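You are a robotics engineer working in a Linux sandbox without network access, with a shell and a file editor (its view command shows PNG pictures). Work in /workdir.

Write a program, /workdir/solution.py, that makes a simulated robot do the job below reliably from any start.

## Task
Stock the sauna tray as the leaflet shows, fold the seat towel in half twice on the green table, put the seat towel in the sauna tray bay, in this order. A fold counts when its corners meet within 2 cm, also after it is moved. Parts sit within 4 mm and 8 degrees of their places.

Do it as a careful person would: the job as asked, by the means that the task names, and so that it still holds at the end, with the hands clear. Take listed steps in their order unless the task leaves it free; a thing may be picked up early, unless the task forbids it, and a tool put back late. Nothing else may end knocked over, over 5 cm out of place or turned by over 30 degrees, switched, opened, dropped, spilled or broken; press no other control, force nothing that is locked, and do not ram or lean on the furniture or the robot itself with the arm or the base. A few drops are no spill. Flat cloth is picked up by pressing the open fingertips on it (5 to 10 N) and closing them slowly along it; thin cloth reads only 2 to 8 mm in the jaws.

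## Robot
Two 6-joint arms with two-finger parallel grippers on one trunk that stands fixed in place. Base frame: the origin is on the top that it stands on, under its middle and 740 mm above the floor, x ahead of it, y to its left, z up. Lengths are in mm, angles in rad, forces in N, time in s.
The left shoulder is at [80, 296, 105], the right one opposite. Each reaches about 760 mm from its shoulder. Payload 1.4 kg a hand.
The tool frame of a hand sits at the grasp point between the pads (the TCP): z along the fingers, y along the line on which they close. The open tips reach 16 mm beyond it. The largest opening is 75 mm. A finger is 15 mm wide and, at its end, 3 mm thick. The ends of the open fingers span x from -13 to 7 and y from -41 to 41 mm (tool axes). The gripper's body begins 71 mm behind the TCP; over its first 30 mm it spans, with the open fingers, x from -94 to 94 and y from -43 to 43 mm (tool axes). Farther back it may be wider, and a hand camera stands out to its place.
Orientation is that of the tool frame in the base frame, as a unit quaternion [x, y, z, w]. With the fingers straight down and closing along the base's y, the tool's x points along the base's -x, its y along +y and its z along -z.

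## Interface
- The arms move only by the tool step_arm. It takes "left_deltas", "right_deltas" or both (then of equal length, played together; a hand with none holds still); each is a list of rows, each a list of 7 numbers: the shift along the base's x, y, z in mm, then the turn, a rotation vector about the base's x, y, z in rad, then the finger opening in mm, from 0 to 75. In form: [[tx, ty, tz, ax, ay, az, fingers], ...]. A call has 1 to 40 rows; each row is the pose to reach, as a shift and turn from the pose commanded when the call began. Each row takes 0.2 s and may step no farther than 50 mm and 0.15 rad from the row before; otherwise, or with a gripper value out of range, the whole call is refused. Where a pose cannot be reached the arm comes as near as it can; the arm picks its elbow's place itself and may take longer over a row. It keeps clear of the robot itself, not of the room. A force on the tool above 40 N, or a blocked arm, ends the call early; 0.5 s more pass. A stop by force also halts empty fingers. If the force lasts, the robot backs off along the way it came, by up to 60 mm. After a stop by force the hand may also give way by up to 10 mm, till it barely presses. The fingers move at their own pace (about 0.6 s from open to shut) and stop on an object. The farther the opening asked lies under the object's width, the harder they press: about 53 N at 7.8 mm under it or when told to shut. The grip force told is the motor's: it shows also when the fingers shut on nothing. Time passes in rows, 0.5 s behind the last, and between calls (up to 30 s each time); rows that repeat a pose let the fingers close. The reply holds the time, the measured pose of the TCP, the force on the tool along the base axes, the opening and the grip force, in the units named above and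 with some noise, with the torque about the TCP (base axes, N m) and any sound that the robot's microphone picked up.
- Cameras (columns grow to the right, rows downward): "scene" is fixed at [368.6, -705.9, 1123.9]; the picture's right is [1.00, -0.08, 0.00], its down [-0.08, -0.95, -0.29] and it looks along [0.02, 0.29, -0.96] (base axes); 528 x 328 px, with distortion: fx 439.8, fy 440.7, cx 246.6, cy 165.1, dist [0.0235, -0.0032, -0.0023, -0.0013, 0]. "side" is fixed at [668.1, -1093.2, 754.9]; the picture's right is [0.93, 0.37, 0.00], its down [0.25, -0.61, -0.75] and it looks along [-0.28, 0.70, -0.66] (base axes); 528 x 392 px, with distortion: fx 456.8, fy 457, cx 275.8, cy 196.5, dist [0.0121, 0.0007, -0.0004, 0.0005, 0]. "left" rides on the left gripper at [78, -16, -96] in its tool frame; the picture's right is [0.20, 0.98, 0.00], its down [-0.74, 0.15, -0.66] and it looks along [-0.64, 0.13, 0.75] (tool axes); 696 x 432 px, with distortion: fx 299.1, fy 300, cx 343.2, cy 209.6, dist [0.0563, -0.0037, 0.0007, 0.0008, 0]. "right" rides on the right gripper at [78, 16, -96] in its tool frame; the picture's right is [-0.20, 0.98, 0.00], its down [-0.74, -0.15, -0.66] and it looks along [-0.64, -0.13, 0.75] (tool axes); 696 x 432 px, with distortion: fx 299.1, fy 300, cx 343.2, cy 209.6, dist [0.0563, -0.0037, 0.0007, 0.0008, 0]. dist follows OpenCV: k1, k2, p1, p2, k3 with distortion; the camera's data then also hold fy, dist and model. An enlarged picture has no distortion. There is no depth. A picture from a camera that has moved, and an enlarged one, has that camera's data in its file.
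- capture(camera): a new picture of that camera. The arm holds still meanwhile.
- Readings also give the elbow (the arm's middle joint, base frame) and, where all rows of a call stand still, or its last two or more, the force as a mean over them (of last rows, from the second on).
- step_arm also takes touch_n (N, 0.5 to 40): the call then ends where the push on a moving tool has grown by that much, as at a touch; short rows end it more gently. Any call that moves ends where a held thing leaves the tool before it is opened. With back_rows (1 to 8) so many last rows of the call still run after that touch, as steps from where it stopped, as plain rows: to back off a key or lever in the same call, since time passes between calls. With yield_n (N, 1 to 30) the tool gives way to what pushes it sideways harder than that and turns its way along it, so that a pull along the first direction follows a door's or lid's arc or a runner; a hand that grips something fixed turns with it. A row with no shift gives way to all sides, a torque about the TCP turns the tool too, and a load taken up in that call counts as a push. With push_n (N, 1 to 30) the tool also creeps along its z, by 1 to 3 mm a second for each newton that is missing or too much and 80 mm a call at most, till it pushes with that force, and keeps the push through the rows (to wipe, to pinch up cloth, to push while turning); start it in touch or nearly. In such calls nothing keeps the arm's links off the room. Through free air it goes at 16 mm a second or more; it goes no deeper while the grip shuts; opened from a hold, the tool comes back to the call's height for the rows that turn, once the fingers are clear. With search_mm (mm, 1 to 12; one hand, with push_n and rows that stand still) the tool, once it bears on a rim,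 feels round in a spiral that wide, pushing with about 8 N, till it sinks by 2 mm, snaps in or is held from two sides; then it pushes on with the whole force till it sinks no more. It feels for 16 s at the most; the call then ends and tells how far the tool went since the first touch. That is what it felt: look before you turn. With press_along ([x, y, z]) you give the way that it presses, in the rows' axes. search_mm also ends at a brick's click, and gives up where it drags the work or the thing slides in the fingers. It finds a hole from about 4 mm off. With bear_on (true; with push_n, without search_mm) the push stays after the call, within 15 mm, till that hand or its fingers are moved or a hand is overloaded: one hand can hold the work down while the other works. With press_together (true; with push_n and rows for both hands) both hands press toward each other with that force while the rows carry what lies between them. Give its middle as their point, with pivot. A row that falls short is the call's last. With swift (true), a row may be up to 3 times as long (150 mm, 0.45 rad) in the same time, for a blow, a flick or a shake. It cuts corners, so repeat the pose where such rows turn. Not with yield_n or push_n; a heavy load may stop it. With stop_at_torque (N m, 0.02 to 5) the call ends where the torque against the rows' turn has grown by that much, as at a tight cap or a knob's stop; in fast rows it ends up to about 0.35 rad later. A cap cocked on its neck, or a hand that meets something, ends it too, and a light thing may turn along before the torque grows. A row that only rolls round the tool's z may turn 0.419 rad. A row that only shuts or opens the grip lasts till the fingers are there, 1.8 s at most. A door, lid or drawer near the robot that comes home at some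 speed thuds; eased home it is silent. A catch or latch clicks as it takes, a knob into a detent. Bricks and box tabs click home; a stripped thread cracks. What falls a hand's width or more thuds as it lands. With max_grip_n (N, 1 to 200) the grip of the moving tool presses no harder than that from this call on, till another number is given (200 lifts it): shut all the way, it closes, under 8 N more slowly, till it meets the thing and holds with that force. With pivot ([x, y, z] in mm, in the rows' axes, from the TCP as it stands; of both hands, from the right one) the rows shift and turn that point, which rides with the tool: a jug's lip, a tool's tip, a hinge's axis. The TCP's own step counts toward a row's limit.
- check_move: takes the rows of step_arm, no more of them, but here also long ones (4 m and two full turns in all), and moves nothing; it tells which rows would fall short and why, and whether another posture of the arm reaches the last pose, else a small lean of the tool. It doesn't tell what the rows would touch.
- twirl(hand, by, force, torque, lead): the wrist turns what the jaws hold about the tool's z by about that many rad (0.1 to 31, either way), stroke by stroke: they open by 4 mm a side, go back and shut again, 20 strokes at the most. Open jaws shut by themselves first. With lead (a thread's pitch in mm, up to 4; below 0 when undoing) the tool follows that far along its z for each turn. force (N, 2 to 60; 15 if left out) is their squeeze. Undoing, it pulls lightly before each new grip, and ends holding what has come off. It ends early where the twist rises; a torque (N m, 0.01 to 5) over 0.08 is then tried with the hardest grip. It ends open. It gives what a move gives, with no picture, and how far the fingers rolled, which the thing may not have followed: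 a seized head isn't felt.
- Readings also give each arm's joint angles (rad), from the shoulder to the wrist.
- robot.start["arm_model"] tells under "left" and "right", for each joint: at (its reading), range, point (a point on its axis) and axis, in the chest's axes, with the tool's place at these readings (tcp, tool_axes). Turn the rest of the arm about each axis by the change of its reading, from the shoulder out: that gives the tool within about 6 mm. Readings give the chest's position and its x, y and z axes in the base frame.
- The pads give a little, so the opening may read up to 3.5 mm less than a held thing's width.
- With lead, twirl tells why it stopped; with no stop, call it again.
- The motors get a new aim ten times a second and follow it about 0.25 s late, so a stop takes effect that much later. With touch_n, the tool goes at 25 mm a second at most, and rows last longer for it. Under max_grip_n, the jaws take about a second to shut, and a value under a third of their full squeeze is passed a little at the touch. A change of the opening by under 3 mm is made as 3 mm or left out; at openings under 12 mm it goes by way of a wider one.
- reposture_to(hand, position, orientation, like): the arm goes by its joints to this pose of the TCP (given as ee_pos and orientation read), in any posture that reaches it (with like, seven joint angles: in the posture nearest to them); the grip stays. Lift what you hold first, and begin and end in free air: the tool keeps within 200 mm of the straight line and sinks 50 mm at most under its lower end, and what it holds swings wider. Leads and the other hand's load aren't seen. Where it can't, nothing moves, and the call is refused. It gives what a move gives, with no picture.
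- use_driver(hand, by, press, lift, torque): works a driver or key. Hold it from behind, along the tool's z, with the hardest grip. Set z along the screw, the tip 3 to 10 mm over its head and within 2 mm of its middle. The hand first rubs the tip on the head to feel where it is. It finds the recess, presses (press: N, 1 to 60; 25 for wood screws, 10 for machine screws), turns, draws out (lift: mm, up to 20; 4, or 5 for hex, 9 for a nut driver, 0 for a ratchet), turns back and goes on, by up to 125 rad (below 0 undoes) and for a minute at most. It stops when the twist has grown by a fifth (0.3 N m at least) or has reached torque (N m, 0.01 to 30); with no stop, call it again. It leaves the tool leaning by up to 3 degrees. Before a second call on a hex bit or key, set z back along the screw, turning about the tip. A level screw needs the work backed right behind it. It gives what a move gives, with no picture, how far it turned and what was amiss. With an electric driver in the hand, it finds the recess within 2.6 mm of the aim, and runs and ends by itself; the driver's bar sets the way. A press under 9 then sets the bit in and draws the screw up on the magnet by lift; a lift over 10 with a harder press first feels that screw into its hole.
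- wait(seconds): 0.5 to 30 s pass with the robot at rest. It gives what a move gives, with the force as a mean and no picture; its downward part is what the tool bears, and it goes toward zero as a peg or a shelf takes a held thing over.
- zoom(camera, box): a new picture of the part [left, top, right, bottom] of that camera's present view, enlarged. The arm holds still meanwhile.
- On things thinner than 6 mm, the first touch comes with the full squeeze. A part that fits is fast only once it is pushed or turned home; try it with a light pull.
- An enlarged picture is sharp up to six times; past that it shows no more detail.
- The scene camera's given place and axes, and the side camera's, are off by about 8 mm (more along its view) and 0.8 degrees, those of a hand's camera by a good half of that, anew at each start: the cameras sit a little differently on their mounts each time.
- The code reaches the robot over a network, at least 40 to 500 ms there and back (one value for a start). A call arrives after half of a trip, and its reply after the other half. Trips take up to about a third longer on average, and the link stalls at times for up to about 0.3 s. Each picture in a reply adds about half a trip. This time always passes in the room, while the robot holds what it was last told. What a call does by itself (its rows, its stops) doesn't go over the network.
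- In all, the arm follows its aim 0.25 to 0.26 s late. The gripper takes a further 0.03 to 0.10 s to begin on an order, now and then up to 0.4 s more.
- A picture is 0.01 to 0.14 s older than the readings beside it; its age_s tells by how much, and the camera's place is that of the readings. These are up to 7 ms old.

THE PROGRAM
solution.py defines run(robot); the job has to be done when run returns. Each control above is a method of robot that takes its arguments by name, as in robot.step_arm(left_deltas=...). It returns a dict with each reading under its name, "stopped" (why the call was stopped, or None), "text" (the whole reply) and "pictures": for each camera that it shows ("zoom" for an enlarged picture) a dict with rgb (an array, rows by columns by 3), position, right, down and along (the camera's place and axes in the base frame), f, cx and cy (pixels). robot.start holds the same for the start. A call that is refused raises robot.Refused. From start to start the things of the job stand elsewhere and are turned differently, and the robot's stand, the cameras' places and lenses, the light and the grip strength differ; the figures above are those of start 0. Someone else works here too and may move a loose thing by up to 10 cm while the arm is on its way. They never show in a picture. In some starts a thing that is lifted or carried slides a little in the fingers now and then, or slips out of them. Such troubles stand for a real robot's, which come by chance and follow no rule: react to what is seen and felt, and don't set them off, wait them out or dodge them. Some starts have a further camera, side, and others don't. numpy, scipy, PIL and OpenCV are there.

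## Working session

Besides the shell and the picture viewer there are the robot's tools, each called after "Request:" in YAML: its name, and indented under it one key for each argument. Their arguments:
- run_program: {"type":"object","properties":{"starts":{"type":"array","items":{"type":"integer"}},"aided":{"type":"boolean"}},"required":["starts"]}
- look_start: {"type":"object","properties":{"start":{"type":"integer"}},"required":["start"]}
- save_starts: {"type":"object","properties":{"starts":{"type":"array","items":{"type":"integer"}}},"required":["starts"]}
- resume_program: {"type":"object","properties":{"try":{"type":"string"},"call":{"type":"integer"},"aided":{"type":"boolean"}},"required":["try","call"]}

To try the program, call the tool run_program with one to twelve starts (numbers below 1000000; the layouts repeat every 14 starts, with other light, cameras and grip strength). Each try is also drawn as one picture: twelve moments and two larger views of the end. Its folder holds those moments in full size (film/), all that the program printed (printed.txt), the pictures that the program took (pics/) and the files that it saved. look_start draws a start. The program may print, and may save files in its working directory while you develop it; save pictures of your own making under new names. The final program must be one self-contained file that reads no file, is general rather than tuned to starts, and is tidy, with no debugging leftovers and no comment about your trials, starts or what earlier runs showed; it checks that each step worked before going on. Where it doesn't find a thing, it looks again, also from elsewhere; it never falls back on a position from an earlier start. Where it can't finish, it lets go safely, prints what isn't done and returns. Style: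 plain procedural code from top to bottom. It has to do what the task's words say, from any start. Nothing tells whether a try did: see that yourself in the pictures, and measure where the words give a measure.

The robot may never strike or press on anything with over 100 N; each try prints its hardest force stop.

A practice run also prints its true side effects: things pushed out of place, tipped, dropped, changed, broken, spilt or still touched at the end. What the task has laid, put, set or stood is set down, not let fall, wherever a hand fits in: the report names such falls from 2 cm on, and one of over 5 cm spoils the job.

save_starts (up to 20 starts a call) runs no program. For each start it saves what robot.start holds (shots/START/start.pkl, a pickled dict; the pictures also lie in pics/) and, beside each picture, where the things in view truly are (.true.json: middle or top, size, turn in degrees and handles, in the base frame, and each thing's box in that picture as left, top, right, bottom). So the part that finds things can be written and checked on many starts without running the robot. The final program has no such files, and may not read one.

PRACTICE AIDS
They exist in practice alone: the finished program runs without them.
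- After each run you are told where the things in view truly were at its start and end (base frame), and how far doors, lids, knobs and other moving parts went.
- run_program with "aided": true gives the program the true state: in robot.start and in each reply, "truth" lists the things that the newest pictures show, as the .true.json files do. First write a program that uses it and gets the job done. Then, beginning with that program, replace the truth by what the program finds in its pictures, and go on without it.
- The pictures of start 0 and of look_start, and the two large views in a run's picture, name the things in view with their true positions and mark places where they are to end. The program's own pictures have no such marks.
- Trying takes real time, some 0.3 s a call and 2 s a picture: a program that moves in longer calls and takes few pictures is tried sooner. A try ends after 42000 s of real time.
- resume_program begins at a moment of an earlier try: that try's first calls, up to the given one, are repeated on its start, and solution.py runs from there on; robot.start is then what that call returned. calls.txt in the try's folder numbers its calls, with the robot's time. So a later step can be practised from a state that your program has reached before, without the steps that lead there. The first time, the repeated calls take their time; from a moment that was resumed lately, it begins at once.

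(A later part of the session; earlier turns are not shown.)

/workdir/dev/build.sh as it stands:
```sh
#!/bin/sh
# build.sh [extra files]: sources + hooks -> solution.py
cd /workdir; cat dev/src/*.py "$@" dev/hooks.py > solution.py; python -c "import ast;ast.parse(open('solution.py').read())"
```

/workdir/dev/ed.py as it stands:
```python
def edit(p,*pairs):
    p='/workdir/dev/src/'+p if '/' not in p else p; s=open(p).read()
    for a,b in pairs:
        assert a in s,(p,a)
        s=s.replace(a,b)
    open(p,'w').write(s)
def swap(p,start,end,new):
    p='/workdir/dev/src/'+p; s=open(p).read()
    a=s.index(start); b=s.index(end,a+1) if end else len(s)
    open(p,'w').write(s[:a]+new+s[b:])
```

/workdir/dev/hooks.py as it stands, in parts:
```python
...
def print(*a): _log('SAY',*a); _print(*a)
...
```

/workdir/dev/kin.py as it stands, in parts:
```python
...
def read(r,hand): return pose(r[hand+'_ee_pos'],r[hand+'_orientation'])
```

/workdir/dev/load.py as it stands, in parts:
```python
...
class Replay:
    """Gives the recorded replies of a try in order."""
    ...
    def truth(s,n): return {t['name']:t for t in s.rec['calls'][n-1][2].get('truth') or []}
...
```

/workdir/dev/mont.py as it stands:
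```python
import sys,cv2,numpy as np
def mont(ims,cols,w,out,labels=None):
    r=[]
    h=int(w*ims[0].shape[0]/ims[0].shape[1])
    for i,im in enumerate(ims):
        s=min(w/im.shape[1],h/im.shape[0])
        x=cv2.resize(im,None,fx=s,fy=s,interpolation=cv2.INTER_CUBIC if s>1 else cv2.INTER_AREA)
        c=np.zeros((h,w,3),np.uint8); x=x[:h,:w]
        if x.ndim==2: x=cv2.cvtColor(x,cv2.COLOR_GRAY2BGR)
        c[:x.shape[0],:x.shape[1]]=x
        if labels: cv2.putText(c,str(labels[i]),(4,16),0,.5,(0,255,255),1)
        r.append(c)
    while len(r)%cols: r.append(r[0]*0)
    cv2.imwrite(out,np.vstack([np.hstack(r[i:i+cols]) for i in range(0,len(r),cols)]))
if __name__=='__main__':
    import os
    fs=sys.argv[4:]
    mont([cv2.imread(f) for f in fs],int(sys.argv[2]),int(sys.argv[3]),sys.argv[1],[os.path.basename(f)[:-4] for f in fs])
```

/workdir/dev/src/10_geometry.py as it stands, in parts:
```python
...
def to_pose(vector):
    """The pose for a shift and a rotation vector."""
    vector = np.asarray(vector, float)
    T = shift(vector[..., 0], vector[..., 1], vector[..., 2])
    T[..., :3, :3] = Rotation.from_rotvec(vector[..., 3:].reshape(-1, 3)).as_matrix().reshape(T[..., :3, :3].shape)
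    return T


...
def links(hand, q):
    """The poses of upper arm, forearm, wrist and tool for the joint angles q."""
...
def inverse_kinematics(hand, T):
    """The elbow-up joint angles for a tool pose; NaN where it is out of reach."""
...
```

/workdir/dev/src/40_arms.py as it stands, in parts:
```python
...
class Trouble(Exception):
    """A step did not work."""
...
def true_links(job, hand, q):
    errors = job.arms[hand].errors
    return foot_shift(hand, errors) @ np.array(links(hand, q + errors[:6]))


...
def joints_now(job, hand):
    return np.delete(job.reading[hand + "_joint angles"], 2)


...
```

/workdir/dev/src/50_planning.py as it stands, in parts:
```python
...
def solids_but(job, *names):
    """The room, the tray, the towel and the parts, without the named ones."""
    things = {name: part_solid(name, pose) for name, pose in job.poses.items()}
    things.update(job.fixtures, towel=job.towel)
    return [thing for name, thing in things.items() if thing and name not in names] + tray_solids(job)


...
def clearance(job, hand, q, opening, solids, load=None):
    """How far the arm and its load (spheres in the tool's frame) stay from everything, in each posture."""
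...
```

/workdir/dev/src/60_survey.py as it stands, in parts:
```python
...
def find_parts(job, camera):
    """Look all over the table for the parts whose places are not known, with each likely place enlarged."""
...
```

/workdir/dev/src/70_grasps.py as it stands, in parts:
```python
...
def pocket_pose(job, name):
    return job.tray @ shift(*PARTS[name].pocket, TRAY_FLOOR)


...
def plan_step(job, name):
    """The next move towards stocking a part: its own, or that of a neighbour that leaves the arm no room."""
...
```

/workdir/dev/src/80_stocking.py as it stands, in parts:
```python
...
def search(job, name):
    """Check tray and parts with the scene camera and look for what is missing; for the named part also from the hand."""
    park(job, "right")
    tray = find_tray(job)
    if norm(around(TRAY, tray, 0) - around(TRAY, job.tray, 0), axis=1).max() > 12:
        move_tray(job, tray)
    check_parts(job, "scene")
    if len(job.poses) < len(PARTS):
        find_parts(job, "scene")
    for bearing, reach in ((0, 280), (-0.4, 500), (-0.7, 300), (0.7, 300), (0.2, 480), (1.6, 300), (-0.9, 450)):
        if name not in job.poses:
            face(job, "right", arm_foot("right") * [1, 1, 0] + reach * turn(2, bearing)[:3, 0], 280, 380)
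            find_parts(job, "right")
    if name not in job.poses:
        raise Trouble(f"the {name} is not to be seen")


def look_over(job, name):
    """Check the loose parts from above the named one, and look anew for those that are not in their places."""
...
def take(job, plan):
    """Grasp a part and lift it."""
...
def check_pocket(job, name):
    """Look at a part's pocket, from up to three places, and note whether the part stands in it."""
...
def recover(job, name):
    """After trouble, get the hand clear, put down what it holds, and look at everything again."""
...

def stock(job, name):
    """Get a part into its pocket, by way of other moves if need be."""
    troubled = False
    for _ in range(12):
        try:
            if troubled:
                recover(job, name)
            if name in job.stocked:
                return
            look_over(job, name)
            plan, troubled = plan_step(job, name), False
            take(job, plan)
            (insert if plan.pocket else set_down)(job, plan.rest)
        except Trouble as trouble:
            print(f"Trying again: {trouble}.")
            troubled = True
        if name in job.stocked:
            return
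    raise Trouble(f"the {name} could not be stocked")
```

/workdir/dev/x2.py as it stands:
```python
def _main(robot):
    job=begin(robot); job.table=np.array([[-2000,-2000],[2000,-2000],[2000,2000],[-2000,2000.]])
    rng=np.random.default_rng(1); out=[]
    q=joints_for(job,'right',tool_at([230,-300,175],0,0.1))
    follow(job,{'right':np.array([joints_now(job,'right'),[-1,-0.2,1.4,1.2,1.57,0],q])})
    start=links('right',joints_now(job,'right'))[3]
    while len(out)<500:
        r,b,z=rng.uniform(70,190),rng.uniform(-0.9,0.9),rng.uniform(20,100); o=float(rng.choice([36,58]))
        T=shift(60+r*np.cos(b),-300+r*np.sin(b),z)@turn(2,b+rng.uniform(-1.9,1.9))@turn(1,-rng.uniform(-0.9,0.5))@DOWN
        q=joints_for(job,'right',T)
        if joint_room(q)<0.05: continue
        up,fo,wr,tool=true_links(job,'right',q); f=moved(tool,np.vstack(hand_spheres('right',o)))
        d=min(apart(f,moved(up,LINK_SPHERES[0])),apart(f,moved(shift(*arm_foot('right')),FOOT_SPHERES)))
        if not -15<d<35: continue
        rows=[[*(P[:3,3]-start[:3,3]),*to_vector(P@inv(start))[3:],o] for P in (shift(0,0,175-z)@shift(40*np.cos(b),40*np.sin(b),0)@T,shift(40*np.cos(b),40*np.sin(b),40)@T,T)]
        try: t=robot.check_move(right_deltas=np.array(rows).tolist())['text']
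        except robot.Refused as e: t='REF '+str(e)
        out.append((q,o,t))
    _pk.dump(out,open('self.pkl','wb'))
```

```bash
cd /workdir && python - <<'E'
exec(open('dev/ed.py').read())
edit('80_stocking.py',('''            find_parts(job, "right")
    if name not in job.poses:
        raise Trouble(f"the {name} is not to be seen")
''','''            find_parts(job, "right")
    if name not in job.poses:
        check_pocket(job, name)
    if name not in job.poses:
        raise Trouble(f"the {name} is not to be seen")
'''))
swap('80_stocking.py','def stock(job',None,'''def stock(job, name):
    """Get a part into its pocket, by way of other moves if need be."""
    troubles, troubled = [], False
    for _ in range(18):
        try:
            if troubled:
                recover(job, name)
            if name not in job.stocked:
                look_over(job, name)
            if name not in job.stocked:
                plan, troubled = plan_step(job, name), False
                take(job, plan)
                (insert if plan.pocket else set_down)(job, plan.rest)
        except Trouble as trouble:
            troubles.append(str(trouble))
            if troubles.count(str(trouble)) > 3:
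                raise
            print(f"Trying again: {trouble}.")
            troubled = True
        if name in job.stocked:
            return
    raise Trouble(f"the {name} could not be stocked")
''')
E
dev/build.sh; ls runs; cat dev/explib.py
```

```text
002_start3
003_start3
004_start3
005_start3
006_start3
007_start3
008_start3
009_start0
009_start12
009_start15
009_start22
009_start37
009_start4
010_start0
010_start1
010_start4
010_start8
011_start0
011_start1
011_start4
012_start0
012_start1
012_start4
013_start4
014_start4
015_start4
016_start0
016_start1
016_start4
017_start0
017_start1
017_start2
017_start3
018_start2
018_start6
018_start9
019_start8
import pickle,time,cv2
CMD={};CAMS={}
def project(c,X):
    P=(np.asarray(X,float)-c['position'])@np.array([c['right'],c['down'],c['along']]).T
    return P[...,:2]/P[...,2:]*[c['f'],c.get('fy',c['f'])]+[c['cx'],c['cy']]
def path(hand,T,vp=35,line=False,n=2):
    q0,q1=ik(hand,CMD[hand]),ik(hand,T)
    assert margin(q1)>0,(hand,q1)
    C=CMD[hand]
    while True:
        s=np.linspace(0,1,n+1)[:,None]
        if line:
            P=np.tile(np.eye(4),(n+1,1,1)); P[:,:3,3]=C[:3,3]+s*(T-C)[:3,3]
            P[:,:3,:3]=Rot.from_rotvec(s*Rot.from_matrix(T[:3,:3]@C[:3,:3].T).as_rotvec()).as_matrix()@C[:3,:3]
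        else: P=fk(hand,q0+s*(q1-q0))
        dp=np.linalg.norm(np.diff(P[:,:3,3],axis=0),axis=1).max()
        da=Rot.from_matrix(P[1:,:3,:3]@P[:-1,:3,:3].transpose(0,2,1)).magnitude().max()
        if dp<vp and da<.12: return P[1:]
        n+=1
GRIP={'left':75,'right':75}
def go(robot,goals,grip=None,vp=35,line=False,n=2,**kw):
    n=max(len(path(h,T,vp,line,n)) for h,T in goals.items())
    Ps={h:path(h,T,vp*1.2,line,n) for h,T in goals.items()}
    g0=dict(GRIP)
    for k in range(0,n,40):
        a={}
        for h in goals:
            C=CMD[h]; g1=g0[h] if grip is None else grip
            a[h+'_deltas']=[list(p[:3,3]-C[:3,3])+list(Rot.from_matrix(p[:3,:3]@C[:3,:3].T).as_rotvec())+[g0[h]+(g1-g0[h])*(k+i+1)/n] for i,p in enumerate(Ps[h][k:k+40])]
        t=time.time()
        r=robot.step_arm(**a,**kw)
        for h in goals:
            CMD[h]=Ps[h][k:k+40][-1]; GRIP[h]=a[h+'_deltas'][-1][6]
            print(h,'rows',n,'wall %.1f'%(time.time()-t),r['t'],r['stopped'],r[h+'_ee_pos'],'err',(read(r,h)-CMD[h])[:3,3].round(1),r[h+'_force'],r[h+'_finger_gap'],r[h+'_grasp_force'])
            if r['stopped'] or 'push_n' in kw: CMD[h]=read(r,h)
        if r['stopped']: break
    return r
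def zoom_at(robot,cam,X,times):
    if cam not in CAMS: CAMS[cam]=robot.capture(camera=cam)['pictures'][cam]
    c=CAMS[cam]; u=project(c,X); h,w=c['rgb'].shape[:2]
    a=np.array([w,h])/times/2; u=np.clip(u,a,[w,h]-a)
    return robot.zoom(camera=cam,box=[float(v) for v in (*(u-a),*(u+a))])
def truth(r): return {t['name']:t for t in r['truth']}
def begin(robot):
    for h in SIDE: CMD[h]=read(robot.start,h); GRIP[h]=75 if robot.start[h+'_finger_gap']>70 else 0
def show(robot,cams=('scene',),at=(300,-40,0),times=1.5):
    for cam in cams: t=truth(zoom_at(robot,cam,at,times)).get('seat towel')
    if t: print('   TOWEL',np.array(t['own_corners']).astype(int).tolist(),t['lies_open'],t['top_z'])
    return t and np.array(t['own_corners'])
def aim(hand,p,roll=0,tilts=np.arange(0,1.6,.05),m=.1):
    yaw=np.arctan2(p[1]+300*SIDE[hand],p[0]-60)
    for t in tilts:
        T=tool(p,yaw,t,roll)
        if margin(ik(hand,T))>m: return T
    raise ValueError((hand,p))
def pinch(robot,h,T,gap=50,z=32):
    T=T.copy(); T[2,3]=90
    go(robot,{h:T},grip=gap)
    T[2,3]=z; go(robot,{h:T.copy()},line=True)
    go(robot,{h:CMD[h]},n=4,push_n=7)
    robot.capture(camera=h)
    go(robot,{h:CMD[h]},grip=0,n=8,push_n=7)
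    robot.capture(camera=h)
```

Request:
run_program:
  starts: [6,8,2,11]
  aided: true

```text
start 6: the program ran to its end; ended at 693 s after 890 calls; force stops 0; side effects: none; picture: runs/020_start6/film.png
truly, at the start (base frame, mm): tar shampoo bottle middle [371.0, -255.0, 57.0], turned -62.0 degrees; lotion bottle middle [395.0, -372.0, 52.0], turned 45.0 degrees; birch scent bottle middle [248.0, -354.0, 49.0], turned -20.0 degrees; sauna honey bottle middle [198.0, -441.0, 40.0], turned 47.0 degrees; tar soap bar middle [298.0, -384.0, 35.0], turned 28.0 degrees; sauna sand timer middle [476.0, -253.0, 9.0], turned -35.0 degrees; nail brush middle [330.0, -333.0, 43.0], turned -30.0 degrees; pumice stone middle [159.0, -283.0, 38.0], turned -147.0 degrees; seat towel middle [230.0, -108.0, 20.0], its own corners [[192.0, -101.0, 3.0], [103.0, -118.0, 4.0], [221.0, -235.0, 4.0], [339.0, 27.0, 3.0]], 32% lying open; green table top [375.0, -191.0, 0.0], turned -45.0 degrees; sauna tray bay top [541.0, -463.0, 5.0], turned -45.0 degrees; sauna tray middle [502.0, -502.0, 15.0], turned -45.0 degrees; leaflet middle [778.0, -270.0, 133.0], turned -44.0 degrees
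truly, at the end (base frame, mm): tar shampoo bottle middle [371.0, -255.0, 57.0], turned -62.0 degrees; lotion bottle middle [395.0, -372.0, 52.0], turned 45.0 degrees; birch scent bottle middle [419.0, -122.0, 49.0], turned 53.0 degrees; sauna honey bottle middle [198.0, -441.0, 40.0], turned 47.0 degrees; tar soap bar middle [505.0, -628.0, 41.0], turned -45.0 degrees; sauna sand timer middle [0.0, -163.0, 9.0], turned 104.0 degrees; nail brush middle [418.0, -540.0, 49.0], turned -45.0 degrees; pumice stone middle [373.0, -497.0, 44.0], turned 135.0 degrees; seat towel middle [230.0, -108.0, 20.0], its own corners [[192.0, -101.0, 3.0], [103.0, -118.0, 4.0], [221.0, -235.0, 4.0], [339.0, 27.0, 3.0]], 32% lying open; sauna tray bay top [541.0, -463.0, 5.0], turned -45.0 degrees; sauna tray middle [502.0, -502.0, 15.0], turned -45.0 degrees; leaflet middle [778.0, -270.0, 133.0], turned -44.0 degrees
Trying again: the sand timer slipped out of the fingers.
Trying again: the hand has no way to take the sand timer.
Trying again: the sand timer is not to be seen.
Trying again: the sand timer is not to be seen.
Trying again: the sand timer is no longer where it was.
Trying again: the hand has no way to take the sand timer.
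Trying again: the hand has no way to take the sand timer.
<run_path>.Trouble: the hand has no way to take the sand timer
890 t693 END cpu 261 3

start 8: the program ran to its end; ended at 273 s after 261 calls; force stops 0; side effects: none; picture: runs/020_start8/film.png
truly, at the start (base frame, mm): tar shampoo bottle middle [317.0, -431.0, 57.0], turned 14.0 degrees; lotion bottle middle [381.0, -381.0, 52.0], turned -130.0 degrees; birch scent bottle middle [232.0, -488.0, 49.0], turned -176.0 degrees; sauna honey bottle middle [282.0, -367.0, 40.0], turned -59.0 degrees; tar soap bar middle [173.0, -437.0, 35.0], turned 120.0 degrees; sauna sand timer middle [458.0, -277.0, 9.0], turned -51.0 degrees; nail brush middle [403.0, -198.0, 43.0], turned -158.0 degrees; pumice stone middle [154.0, -278.0, 38.0], turned 53.0 degrees; seat towel middle [223.0, -124.0, 20.0], its own corners [[189.0, -124.0, 3.0], [96.0, -152.0, 8.0], [230.0, -249.0, 3.0], [311.0, 32.0, 3.0]], 31% lying open; green table top [375.0, -191.0, 0.0], turned -45.0 degrees; sauna tray bay top [541.0, -463.0, 5.0], turned -45.0 degrees; sauna tray middle [502.0, -502.0, 15.0], turned -45.0 degrees; leaflet middle [717.0, -275.0, 133.0], turned -43.0 degrees
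truly, at the end (base frame, mm): tar shampoo bottle middle [182.0, 102.0, 57.0], turned 118.0 degrees; lotion bottle middle [381.0, -381.0, 52.0], turned -130.0 degrees; birch scent bottle middle [232.0, -488.0, 49.0], turned -176.0 degrees; sauna honey bottle middle [262.0, -283.0, 20.0], turned -79.0 degrees; tar soap bar middle [335.0, -298.0, 35.0], turned -37.0 degrees; sauna sand timer middle [458.0, -277.0, 9.0], turned -51.0 degrees; nail brush middle [403.0, -198.0, 43.0], turned -158.0 degrees; pumice stone middle [579.0, -394.0, 28.0], turned -22.0 degrees; seat towel middle [223.0, -124.0, 20.0], its own corners [[189.0, -124.0, 3.0], [96.0, -152.0, 8.0], [230.0, -249.0, 3.0], [311.0, 32.0, 3.0]], 31% lying open; green table top [375.0, -191.0, 0.0], turned -45.0 degrees; sauna tray bay top [541.0, -463.0, 5.0], turned -45.0 degrees; sauna tray middle [502.0, -502.0, 15.0], turned -45.0 degrees; leaflet middle [717.0, -275.0, 133.0], turned -43.0 degrees
Trying again: the pumice stone is no longer where it was.
Trying again: the hand has no way to take the pumice stone.
Trying again: the hand has no way to take the pumice stone.
Trying again: the pumice stone is no longer where it was.
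Trying again: the hand has no way to take the pumice stone.
<run_path>.Trouble: the hand has no way to take the pumice stone
261 t273 END cpu 66 0

start 2: the program ran to its end; ended at 392 s after 203 calls; force stops 0; side effects: st tray tipped; st soap on the floor; st timer on the floor; st brush on the floor; st pumice on the floor; picture: runs/020_start2/film.png
truly, at the start (base frame, mm): tar shampoo bottle middle [453.0, -198.0, 57.0], turned -25.0 degrees; lotion bottle middle [154.0, -330.0, 52.0], turned 131.0 degrees; birch scent bottle middle [250.0, -316.0, 49.0], turned -47.0 degrees; sauna honey bottle middle [179.0, -428.0, 40.0], turned -138.0 degrees; tar soap bar middle [300.0, -375.0, 35.0], turned 103.0 degrees; sauna sand timer middle [482.0, -267.0, 9.0], turned -44.0 degrees; nail brush middle [354.0, -253.0, 43.0], turned -136.0 degrees; pumice stone middle [242.0, -461.0, 38.0], turned 78.0 degrees; seat towel middle [217.0, -139.0, 21.0], its own corners [[182.0, -137.0, 3.0], [99.0, -172.0, 3.0], [236.0, -263.0, 3.0], [270.0, 8.0, 3.0]], 29% lying open; green table top [375.0, -191.0, 0.0], turned -45.0 degrees; sauna tray bay top [541.0, -463.0, 5.0], turned -45.0 degrees; sauna tray middle [502.0, -502.0, 15.0], turned -45.0 degrees
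truly, at the end (base frame, mm): tar shampoo bottle middle [453.0, -198.0, 57.0], turned -25.0 degrees; lotion bottle middle [154.0, -330.0, 52.0], turned 131.0 degrees; birch scent bottle middle [250.0, -316.0, 49.0], turned -47.0 degrees; sauna honey bottle middle [179.0, -428.0, 40.0], turned -138.0 degrees; tar soap bar middle [-200.0, -1265.0, -728.0], turned 93.0 degrees; sauna sand timer middle [172.0, -815.0, -725.0], turned 118.0 degrees; nail brush middle [49.0, -791.0, -728.0], turned -99.0 degrees; pumice stone middle [-448.0, -951.0, -730.0], turned -128.0 degrees; seat towel middle [217.0, -139.0, 21.0], its own corners [[182.0, -137.0, 3.0], [99.0, -172.0, 3.0], [236.0, -263.0, 3.0], [270.0, 8.0, 3.0]], 29% lying open; green table top [375.0, -191.0, 0.0], turned -45.0 degrees
Trying again: the tray is not to be seen.
Trying again: the tray is not to be seen.
Trying again: the tray is not to be seen.
<run_path>.Trouble: the tray is not to be seen
203 t391 END cpu 44 3

start 11: the program ran to its end; ended at 611 s after 644 calls; force stops 0; side effects: st shampoo is still touched; picture: runs/020_start11/film.png
truly, at the start (base frame, mm): tar shampoo bottle middle [280.0, -460.0, 57.0], turned -133.0 degrees; lotion bottle middle [419.0, -204.0, 52.0], turned -52.0 degrees; birch scent bottle middle [304.0, -328.0, 49.0], turned 95.0 degrees; sauna honey bottle middle [175.0, -342.0, 40.0], turned 51.0 degrees; tar soap bar middle [350.0, -264.0, 35.0], turned -135.0 degrees; sauna sand timer middle [374.0, -346.0, 9.0], turned -49.0 degrees; nail brush middle [199.0, -427.0, 43.0], turned -88.0 degrees; pumice stone middle [234.0, -389.0, 38.0], turned -64.0 degrees; seat towel middle [276.0, -142.0, 21.0], its own corners [[243.0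, -131.0, 3.0], [152.0, -144.0, 4.0], [249.0, -253.0, 4.0], [352.0, -19.0, 3.0]], 28% lying open; green table top [375.0, -191.0, 0.0], turned -45.0 degrees; sauna tray bay top [541.0, -463.0, 5.0], turned -45.0 degrees; sauna tray middle [502.0, -502.0, 15.0], turned -45.0 degrees
truly, at the end (base frame, mm): tar shampoo bottle middle [359.0, -639.0, 95.0], turned -160.0 degrees; lotion bottle middle [419.0, -204.0, 52.0], turned -52.0 degrees; birch scent bottle middle [298.0, -374.0, 15.0], turned 174.0 degrees; sauna honey bottle middle [175.0, -342.0, 40.0], turned 51.0 degrees; tar soap bar middle [504.0, -629.0, 41.0], turned 135.0 degrees; sauna sand timer middle [460.0, -582.0, 71.0], turned -45.0 degrees; nail brush middle [418.0, -541.0, 49.0], turned -46.0 degrees; pumice stone middle [372.0, -496.0, 44.0], turned -45.0 degrees; seat towel middle [276.0, -142.0, 21.0], its own corners [[243.0, -131.0, 3.0], [152.0, -144.0, 4.0], [249.0, -253.0, 5.0], [352.0, -19.0, 3.0]], 28% lying open; green table top [375.0, -191.0, 0.0], turned -45.0 degrees; sauna tray bay top [541.0, -463.0, 5.0], turned -45.0 degrees; sauna tray middle [502.0, -502.0, 15.0], turned -45.0 degrees
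Trying again: the tar bottle slipped out of the fingers.
Trying again: the tar bottle is not to be seen.
Trying again: the tar bottle is not to be seen.
Trying again: the tar bottle is not to be seen.
<run_path>.Trouble: the tar bottle is not to be seen
644 t610 END cpu 115 4
```

```bash
cd /workdir && cat dev/sum.sh; tail -62 runs/020_start2/log.txt | cut -c1-190
```

```text
#!/bin/sh
for f in /workdir/runs/$1_start*/log.txt; do echo "== $f"; grep -E "${2:-TIP|relay|CRASH|SAY|END|seated.*False}" $f | grep -v "  step" | cut -c1-${3:-150}; done
156 t302   step r 20 d 3.3 0.3 -74.2 at 479 -275 74 F 2 -0 -1 gap 29.2 56.1 {'touch_n': 7} stopped in row 20 (right hand): the force on the tool changed by as much as was asked; the
156 t302 LET_GO
157 t303   step r 2 d 0.0 0.0 0.0 at 478 -275 73 F 0 0 -1 gap 46.2 0.0  
158 t305   step r 5 d -41.9 -32.9 15.2 at 436 -308 89 F 1 -1 -0 gap 46.2 0.2  
158 t305 LOOK_OVER sand timer
159 t311   step r 20 d -87.7 186.8 33.4 at 348 -120 123 F -1 -1 -1 gap 46.2 0.0  
160 t313   step r 6 d -2.6 -102.4 32.5 at 345 -224 153 F -1 -1 0 gap 46.2 0.0  
161 t313   locate 161 right tar bottle col 0.65 share 0.44 moved 0.6 -0.4 -0.8 | 0.1 0.1 0.4 err -2.5 0.6 -3.3
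161 t313   locate 161 right sand timer col 0.45 share 0.35 moved -1.2 -3.1 -1.2 | 0.1 0.3 5.3 err -5.0 1.1 -1.2
161 t313 PLAN sand timer pocket 14 t24 h74 w18
161 t313 TAKE
162 t318   step r 19 d 123.5 -26.3 -25.5 at 468 -250 125 F -2 -0 -2 gap 34.3 0.1  
163 t318   locate 163 right sand timer col 0.33 share 0.11 moved -0.5 -6.6 0.6 | 0.0 -0.0 -0.9 err -10.1 -3.1 -0.6
164 t320   step r 1 d 9.7 -2.3 -10.6 at 477 -252 116 F -2 -0 -1 gap 34.3 0.1  
165 t322   step r 5 d 11.7 -12.7 -38.7 at 492 -264 80 F 1 0 1 gap 34.3 0.1  
166 t323   step r 1 d -1.8 -0.0 -2.5 at 488 -264 76 F 1 0 0 gap 34.3 0.1  
167 t324   step r 1 d 1.0 -0.2 1.8 at 489 -264 76 F 2 1 1 gap 34.3 0.1  
168 t325   step r 3 d 0.0 0.0 0.0 at 489 -264 76 F 0 -0 0 gap 17.3 56.2 {'max_grip_n': 55} 
169 t327   step r 4 d -0.3 -0.0 38.0 at 489 -265 113 F -0 -0 -1 gap 17.3 55.6  
170 t327   held 170 sand timer moved 0.0 0.0 -0.0 | -0.0 -0.0 -0.0 err -1.6 1.4 -1.4
170 t327 INSERT
171 t334   step r 20 d -54.9 203.8 140.4 at 435 -62 256 F 0 0 -0 gap 17.3 56.0  
172 t339   step r 17 d 25.5 -520.4 -92.2 at 460 -580 163 F -2 1 -1 gap 17.3 56.0  
173 t339   held 173 sand timer moved 0.0 0.0 -0.0 | -0.0 -0.0 -0.0 err 0.2 2.4 0.3
174 t344   step r 20 d -4.2 -2.2 -20.7 at 454 -583 141 F 2 -1 1 gap 17.0 56.1 {'touch_n': 7} 
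175 t348   step r 14 d -3.5 -0.5 -22.3 at 452 -584 120 F 2 -0 1 gap 17.0 55.7 {'touch_n': 7} 
176 t348  tray -1.3 -2.0 -2.4 foot 4.7 6.7 18.0 tilt 9.4 -8.3 0.2
177 t351   step r 10 d -2.4 -1.5 -27.5 at 449 -584 106 F -2 1 -1 gap 17.0 56.3 {'touch_n': 7} stopped in row 8 (right hand): the force on the tool changed by as much as was asked; the 
178 t354   step r 12 d 9.6 -0.3 -5.2 at 456 -584 106 F -4 3 9 gap 17.0 56.0 {'touch_n': 22} 
179 t355   step r 4 d 0.1 -0.0 -7.0 at 456 -583 107 F -2 1 -0 gap 17.0 56.1 {'touch_n': 7} stopped in row 4 (right hand): the force on the tool changed by as much as was asked; the 
179 t355 TIP sand timer -1.0 -1.0 depth 1.4 dz -4.7 5 4 -15 F1|3 3 -2 F-1*|-4 -4 6 F9|-3 -3 4 F-0*
180 t357   step r 3 d -0.2 0.1 18.4 at 456 -584 124 F 0 2 -1 gap 17.0 56.2  
181 t361   step r 16 d 7.7 12.6 1.7 at 463 -568 122 F 2 -1 1 gap 17.0 56.5 {'touch_n': 7} 
182 t361  tray -0.8 0.0 -2.6 foot 2.4 -1.3 14.5 tilt -9.7 -7.8 0.5
183 t364   step r 12 d -1.2 -2.6 -28.6 at 460 -572 106 F -2 1 -2 gap 17.0 55.9 {'touch_n': 7} stopped in row 12 (right hand): the force on the tool changed by as much as was asked; the
184 t367   step r 12 d 0.7 -8.5 -6.2 at 460 -581 101 F -3 2 0 gap 17.0 55.9 {'touch_n': 22} 
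185 t369   step r 4 d 0.1 -0.0 -7.0 at 460 -582 94 F -3 2 0 gap 17.0 56.6 {'touch_n': 7} 
186 t371   step r 10 d 0.2 -0.2 -32.0 at 458 -581 84 F -1 1 -1 gap 17.0 55.7 {'touch_n': 7} stopped in row 6 (right hand): the force on the tool changed by as much as was asked; the 
186 t371 TIP sand timer -1.0 1.0 depth 22.2 dz 1.8 4 -8 4 F-2*|-4 -2 9 F0|-4 -3 15 F0|-5 -4 25 F-1*
186 t371 LET_GO
187 t372   step r 2 d 0.0 0.0 0.0 at 459 -581 85 F -2 1 -0 gap 30.0 0.0  
188 t374   step r 5 d -15.0 15.8 50.6 at 443 -566 131 F -1 0 -1 gap 30.0 0.1  
189 t378   step r 15 d -62.4 -0.3 13.9 at 381 -565 151 F -0 0 0 gap 30.0 0.0  
190 t378 seated sand timer 0.30 0.23
190 t378 LOOK_OVER sand timer
191 t384   step r 20 d -517.1 -46.7 124.3 at -134 -611 272 F 1 -1 2 gap 30.0 0.0  
192 t385   step r 3 d -33.6 55.8 59.0 at -169 -556 329 F -0 0 0 gap 30.0 0.1  
194 t385   locate 194 scene tray col 0.16 share 0.16 moved 13.5 -24.0 -6.4 | -0.7 0.1 5.3 
194 t385 SAY Trying again: the tray is not to be seen.
194 t385 RECOVER sand timer
195 t387   step r 1 d 0.6 0.3 3.0 at -169 -555 332 F -1 -1 1 gap 30.0 0.1  
197 t387   locate 197 scene tray col 0.16 share 0.15 moved 12.9 -24.0 -6.6 | -0.6 -0.0 5.5 
197 t387 SAY Trying again: the tray is not to be seen.
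197 t387 RECOVER sand timer
198 t389   step r 1 d 0.9 -0.5 -1.3 at -168 -556 332 F -1 -0 1 gap 30.0 0.0  
200 t389   locate 200 scene tray col 0.16 share 0.16 moved 13.9 -24.0 -6.3 | -0.9 0.0 5.3 
200 t389 SAY Trying again: the tray is not to be seen.
200 t389 RECOVER sand timer
201 t391   step r 1 d 0.6 0.3 -0.7 at -168 -557 332 F 1 1 -2 gap 30.0 0.1  
203 t391   locate 203 scene tray col 0.16 share 0.16 moved 13.8 -24.0 -6.0 | -0.8 -0.0 5.4 
203 t391 CRASH <run_path>.Trouble: the tray is not to be seen < 836, in find_tray < 1289, in search < 1538, in recover < 1547, in stock < 1580, in run < 1668, in run < Traceback (most recent
203 t391 END cpu 44 3
```

View /workdir/runs/020_start2/film.png

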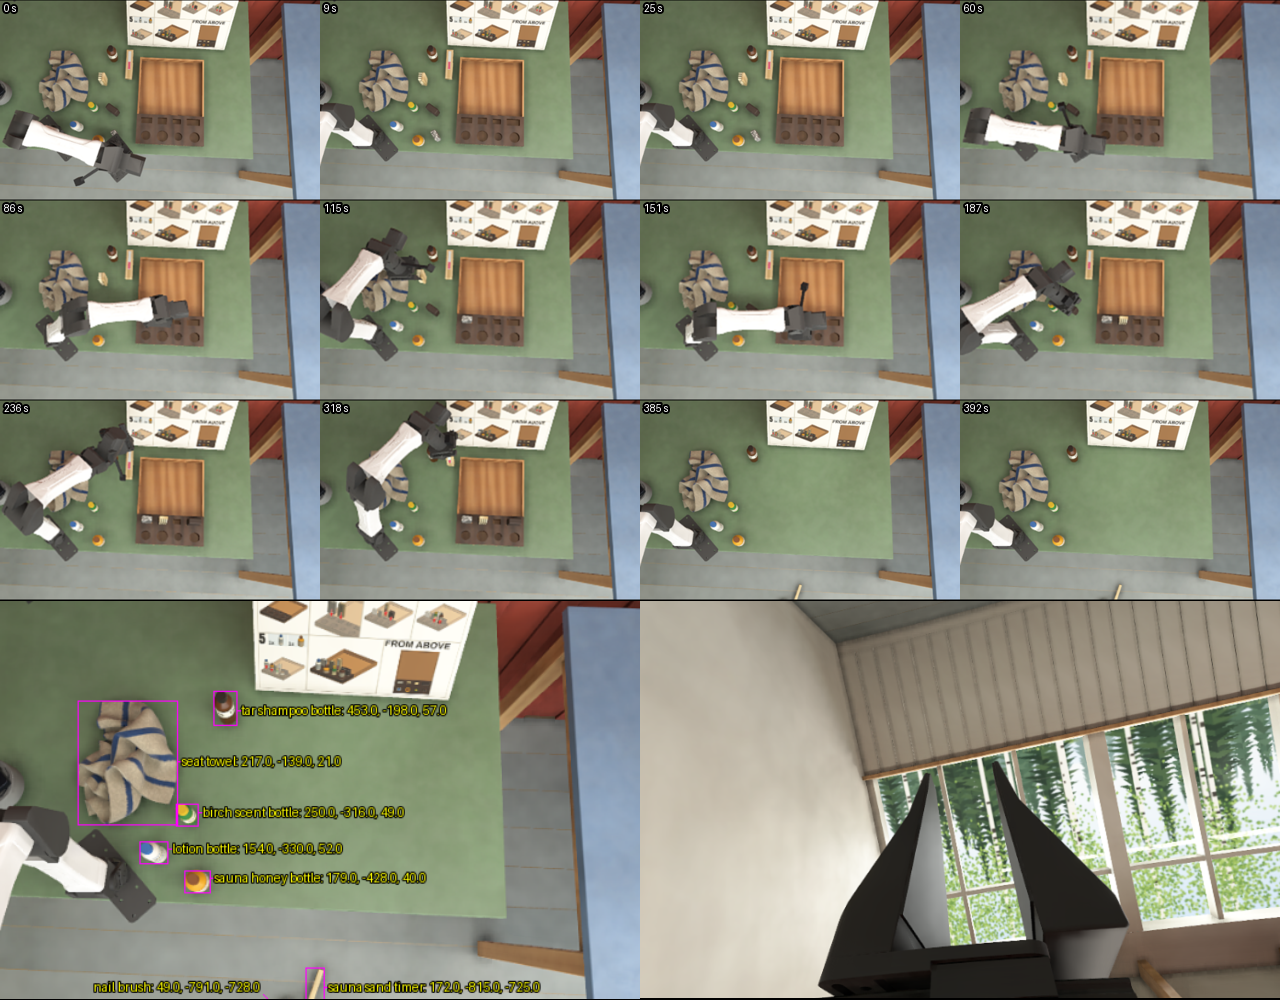

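```bash
cd /workdir && sed -n 60,90p dev/load.py; cat dev/ov.py; grep -h seated runs/020_*/log.txt; python dev/ov.py 020_start2 3 430 190 163 161
```

```text
    def overlay(s,n):
        v=s.view(n); im=bgr(v)
        for e in s.rec['events']:
            if e[0]=='locate' and e[1]==n:
                th={'tray':TRAY,'leaflet':LEAFLET,**PARTS}[e[2]]
                dots(im,project(v,apply(e[3],outline(v,th,e[3])[::3,:3])),(255,255,0))
                dots(im,project(v,apply(e[5].pose,outline(v,th,e[5].pose)[:,:3])),(0,0,255))
            if e[0]=='tray' and e[1]==n: dots(im,project(v,apply(e[2],TRAY.edges[:,:3])),(0,255,0))
        cv2.drawContours(im,cv2.findContours(v.hidden,cv2.RETR_LIST,cv2.CHAIN_APPROX_NONE)[0],-1,(255,0,255),1)
        return im
def draw_solids(im,v,job):
    for t in solids_but(job):
        P=project(v,apply(inv(t.inverse),grid([-1,1],[-1,1],[-1,1])*np.minimum(t.half,[900,900,3000])))
        if t.half[2]>500: P=project(v,apply(inv(t.inverse),grid([-1,1],[-1,1],[0,1])*[min(t.half[0],600),t.half[1],100]-[0,0,inv(t.inverse)[2,3]]))
        cv2.polylines(im,[cv2.convexHull(np.int32(np.clip(P,-3000,3000)))],True,(0,255,255),1)
    cv2.polylines(im,[np.int32(project(v,np.c_[job.table,np.zeros(len(job.table))]))],True,(255,128,0),1)
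    return im
# ov.py run cols width n n n ...
exec(open('/workdir/dev/load.py').read())
R=Replay(sys.argv[1]);ns=list(map(int,sys.argv[4:]))
mont([R.overlay(n) for n in ns],int(sys.argv[2]),int(sys.argv[3]),'/workdir/tmp/m.png',ns)
74 t103 seated pumice stone 2.03 0.91
96 t142 seated nail brush 1.59 1.20
118 t182 seated soap 2.04 0.90
158 t255 seated sand timer 1.74 1.51
287 t356 seated tar bottle 0.08 -0.07
406 t442 seated tar bottle 0.20 0.02
525 t526 seated tar bottle 0.22 -0.00
644 t610 seated tar bottle 0.20 0.02
68 t93 seated pumice stone 1.86 1.16
99 t167 seated nail brush 1.72 1.06
123 t220 seated soap 1.42 0.51
190 t378 seated sand timer 0.30 0.23
100 t157 seated pumice stone 1.51 1.00
123 t191 seated nail brush 1.42 1.15
144 t222 seated soap 2.13 1.16
411 t416 seated sand timer 0.56 0.57
413 t418 seated sand timer 0.74 0.71
415 t419 seated sand timer 0.70 0.64
532 t486 seated sand timer 0.21 0.17
```

View /workdir/tmp/m.png

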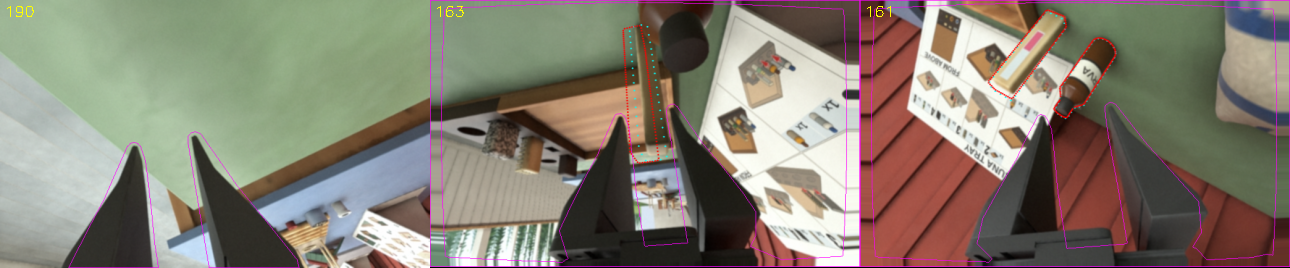

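```bash
cd /workdir && cat > dev/t26.py <<'E'
exec(open('dev/load.py').read())
R=Replay('020_start2')
for n in (187,188,189):
    job=R.job(n-1); job.poses['sand timer']=pocket_pose(job,'sand timer')
    name,kw,rep=R.rec['calls'][n-1]; print(n,rep['text'][-330:].replace('\n',' | ') if n>187 else '')
    s=links('right',joints_now(job,'right'))[3]
    for r in kw['right_deltas']:
        T=to_pose(np.r_[0,0,0,r[3:6]])@s; T[:3,3]=s[:3,3]+r[:3]
        q=inverse_kinematics('right',T); tt=true_links(job,'right',q)[3]
        print(tt[:3,3].round(),q,clearance(job,'right',q,30,solids_but(job)).round(1),(inv(job.poses['sand timer'])@tt)[:3,3].round())
print(R.truth(177).get('sauna sand timer'),R.truth(182).get('sauna tray'))
E
python dev/t26.py; ls runs/020_start2/film; python -c "
import pickle
r=pickle.load(open('runs/020_start2/rec.pkl','rb'))
for n in range(183,192): print(n,[l for l in r['calls'][n-1][2]['text'].split('\n') if 'sound' in l or 'hear' in l or 'thud' in l])"
```

```text
187 
[ 459. -581.   80.] [-0.59  0.66  1.12  0.96  1.67  0.15] 4.4 [-4. -1. 75.]
[ 459. -581.   80.] [-0.59  0.66  1.12  0.96  1.67  0.15] 4.4 [-4. -1. 75.]
188 -0.01, -0.03, 0.0] | right_finger_gap: 30.0 | right_grasp_force: 0.1 | right_joint angles: [-0.585, 0.583, 0.0, 1.052, 1.11, 1.676, 0.15] | right_elbow: [198.0, -391.0, 325.2] | right joints allow a turn about the tool's z of: [1.92, -2.269] | chest position: [-0.1, 0.0, 105.1] | chest axes: [[1.0, 0.0, 0.0], [0.0, 1.0, 0.0], [0.0, 0.0, 1.0]]
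[ 457. -578.   89.] [-0.59  0.64  1.11  0.99  1.67  0.15] 5.2 [-7. -1. 84.]
[ 454. -575.   99.] [-0.59  0.62  1.09  1.02  1.68  0.15] 5.4 [-12.  -0.  94.]
[ 451. -572.  110.] [-0.59  0.61  1.08  1.05  1.68  0.15] 5.5 [-16.  -0. 105.]
[ 448. -568.  120.] [-0.58  0.59  1.06  1.08  1.68  0.15] 5.7 [-20.  -0. 115.]
[ 445. -565.  130.] [-0.58  0.58  1.04  1.12  1.68  0.15] 5.9 [-25.   0. 125.]
189 ap: 30.0 | right_grasp_force: 0.0 | right_joint angles: [-0.761, 0.468, 0.0, 1.143, 1.239, 1.485, 0.353] | right_elbow: [160.9, -396.0, 341.1] | right joints allow a turn about the tool's z of: [1.745, -2.443] | chest position: [-0.1, 0.0, 105.1] | chest axes: [[1.0, 0.0, 0.0], [0.0, 1.0, 0.0], [0.0, 0.0, 1.0]] | heard: thud, thud, thud, thud
[ 424. -590.  123.] [-0.65  0.59  1.05  1.12  1.68  0.16] -0.5 [-22. -33. 118.]
[ 401. -612.  120.] [-0.72  0.6   1.05  1.14  1.68  0.16] 18.9 [-23. -64. 115.]
[ 377. -632.  118.] [-0.79  0.6   1.05  1.15  1.68  0.17] 20.4 [-26. -96. 113.]
[ 351. -650.  117.] [-0.86  0.6   1.05  1.17  1.67  0.18] 22.1 [ -32. -126.  112.]
[ 324. -665.  119.] [-0.94  0.59  1.06  1.18  1.66  0.19] 24.2 [ -40. -157.  114.]
[ 297. -676.  127.] [-1.01  0.56  1.08  1.19  1.64  0.22] 26.4 [ -52. -183.  122.]
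[ 284. -677.  147.] [-1.06  0.48  1.11  1.18  1.59  0.25] 27.9 [ -61. -193.  142.]
[ 284. -672.  173.] [-1.07  0.41  1.14  1.16  1.54  0.29] 28.4 [ -64. -189.  168.]
[ 287. -668.  200.] [-1.09  0.34  1.15  1.14  1.5   0.34] 28.8 [ -65. -184.  195.]
[ 291. -668.  218.] [-1.1   0.33  1.11  1.15  1.46  0.4 ] 29.2 [ -62. -182.  213.]
[ 312. -653.  200.] [-1.04  0.38  1.1   1.18  1.46  0.4 ] 27.2 [ -57. -156.  195.]
[ 332. -635.  184.] [-0.97  0.41  1.11  1.2   1.47  0.39] 25.2 [ -56. -129.  179.]
[ 351. -614.  169.] [-0.9   0.43  1.12  1.21  1.47  0.38] 23.3 [ -58. -101.  164.]
[ 367. -591.  155.] [-0.83  0.46  1.13  1.23  1.48  0.36] 21.4 [-62. -73. 150.]
[ 383. -567.  141.] [-0.76  0.48  1.14  1.24  1.49  0.34] 19.8 [-68. -45. 136.]
{'name': 'sauna sand timer', 'centre': [453.0, -586.0, 95.0], 'size': [30.0, 18.0, 130.0], 'yaw': -46.0, 'tilt': 13, 'foot_top_z': [28.0, 162.0]} {'name': 'sauna tray', 'centre': [502.0, -502.0, 15.0], 'size': [270.0, 360.0, 30.0], 'yaw': -45.0, 'tilt': 0, 'foot_top_z': [0.0, 30.0]}
00_0s.png
01_9s.png
02_25s.png
03_60s.png
04_86s.png
05_115s.png
06_151s.png
07_187s.png
08_236s.png
09_318s.png
10_385s.png
11_392s.png
183 []
184 []
185 []
186 []
187 []
188 []
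189 ['heard: thud, thud, thud, thud']
190 []
191 []
```

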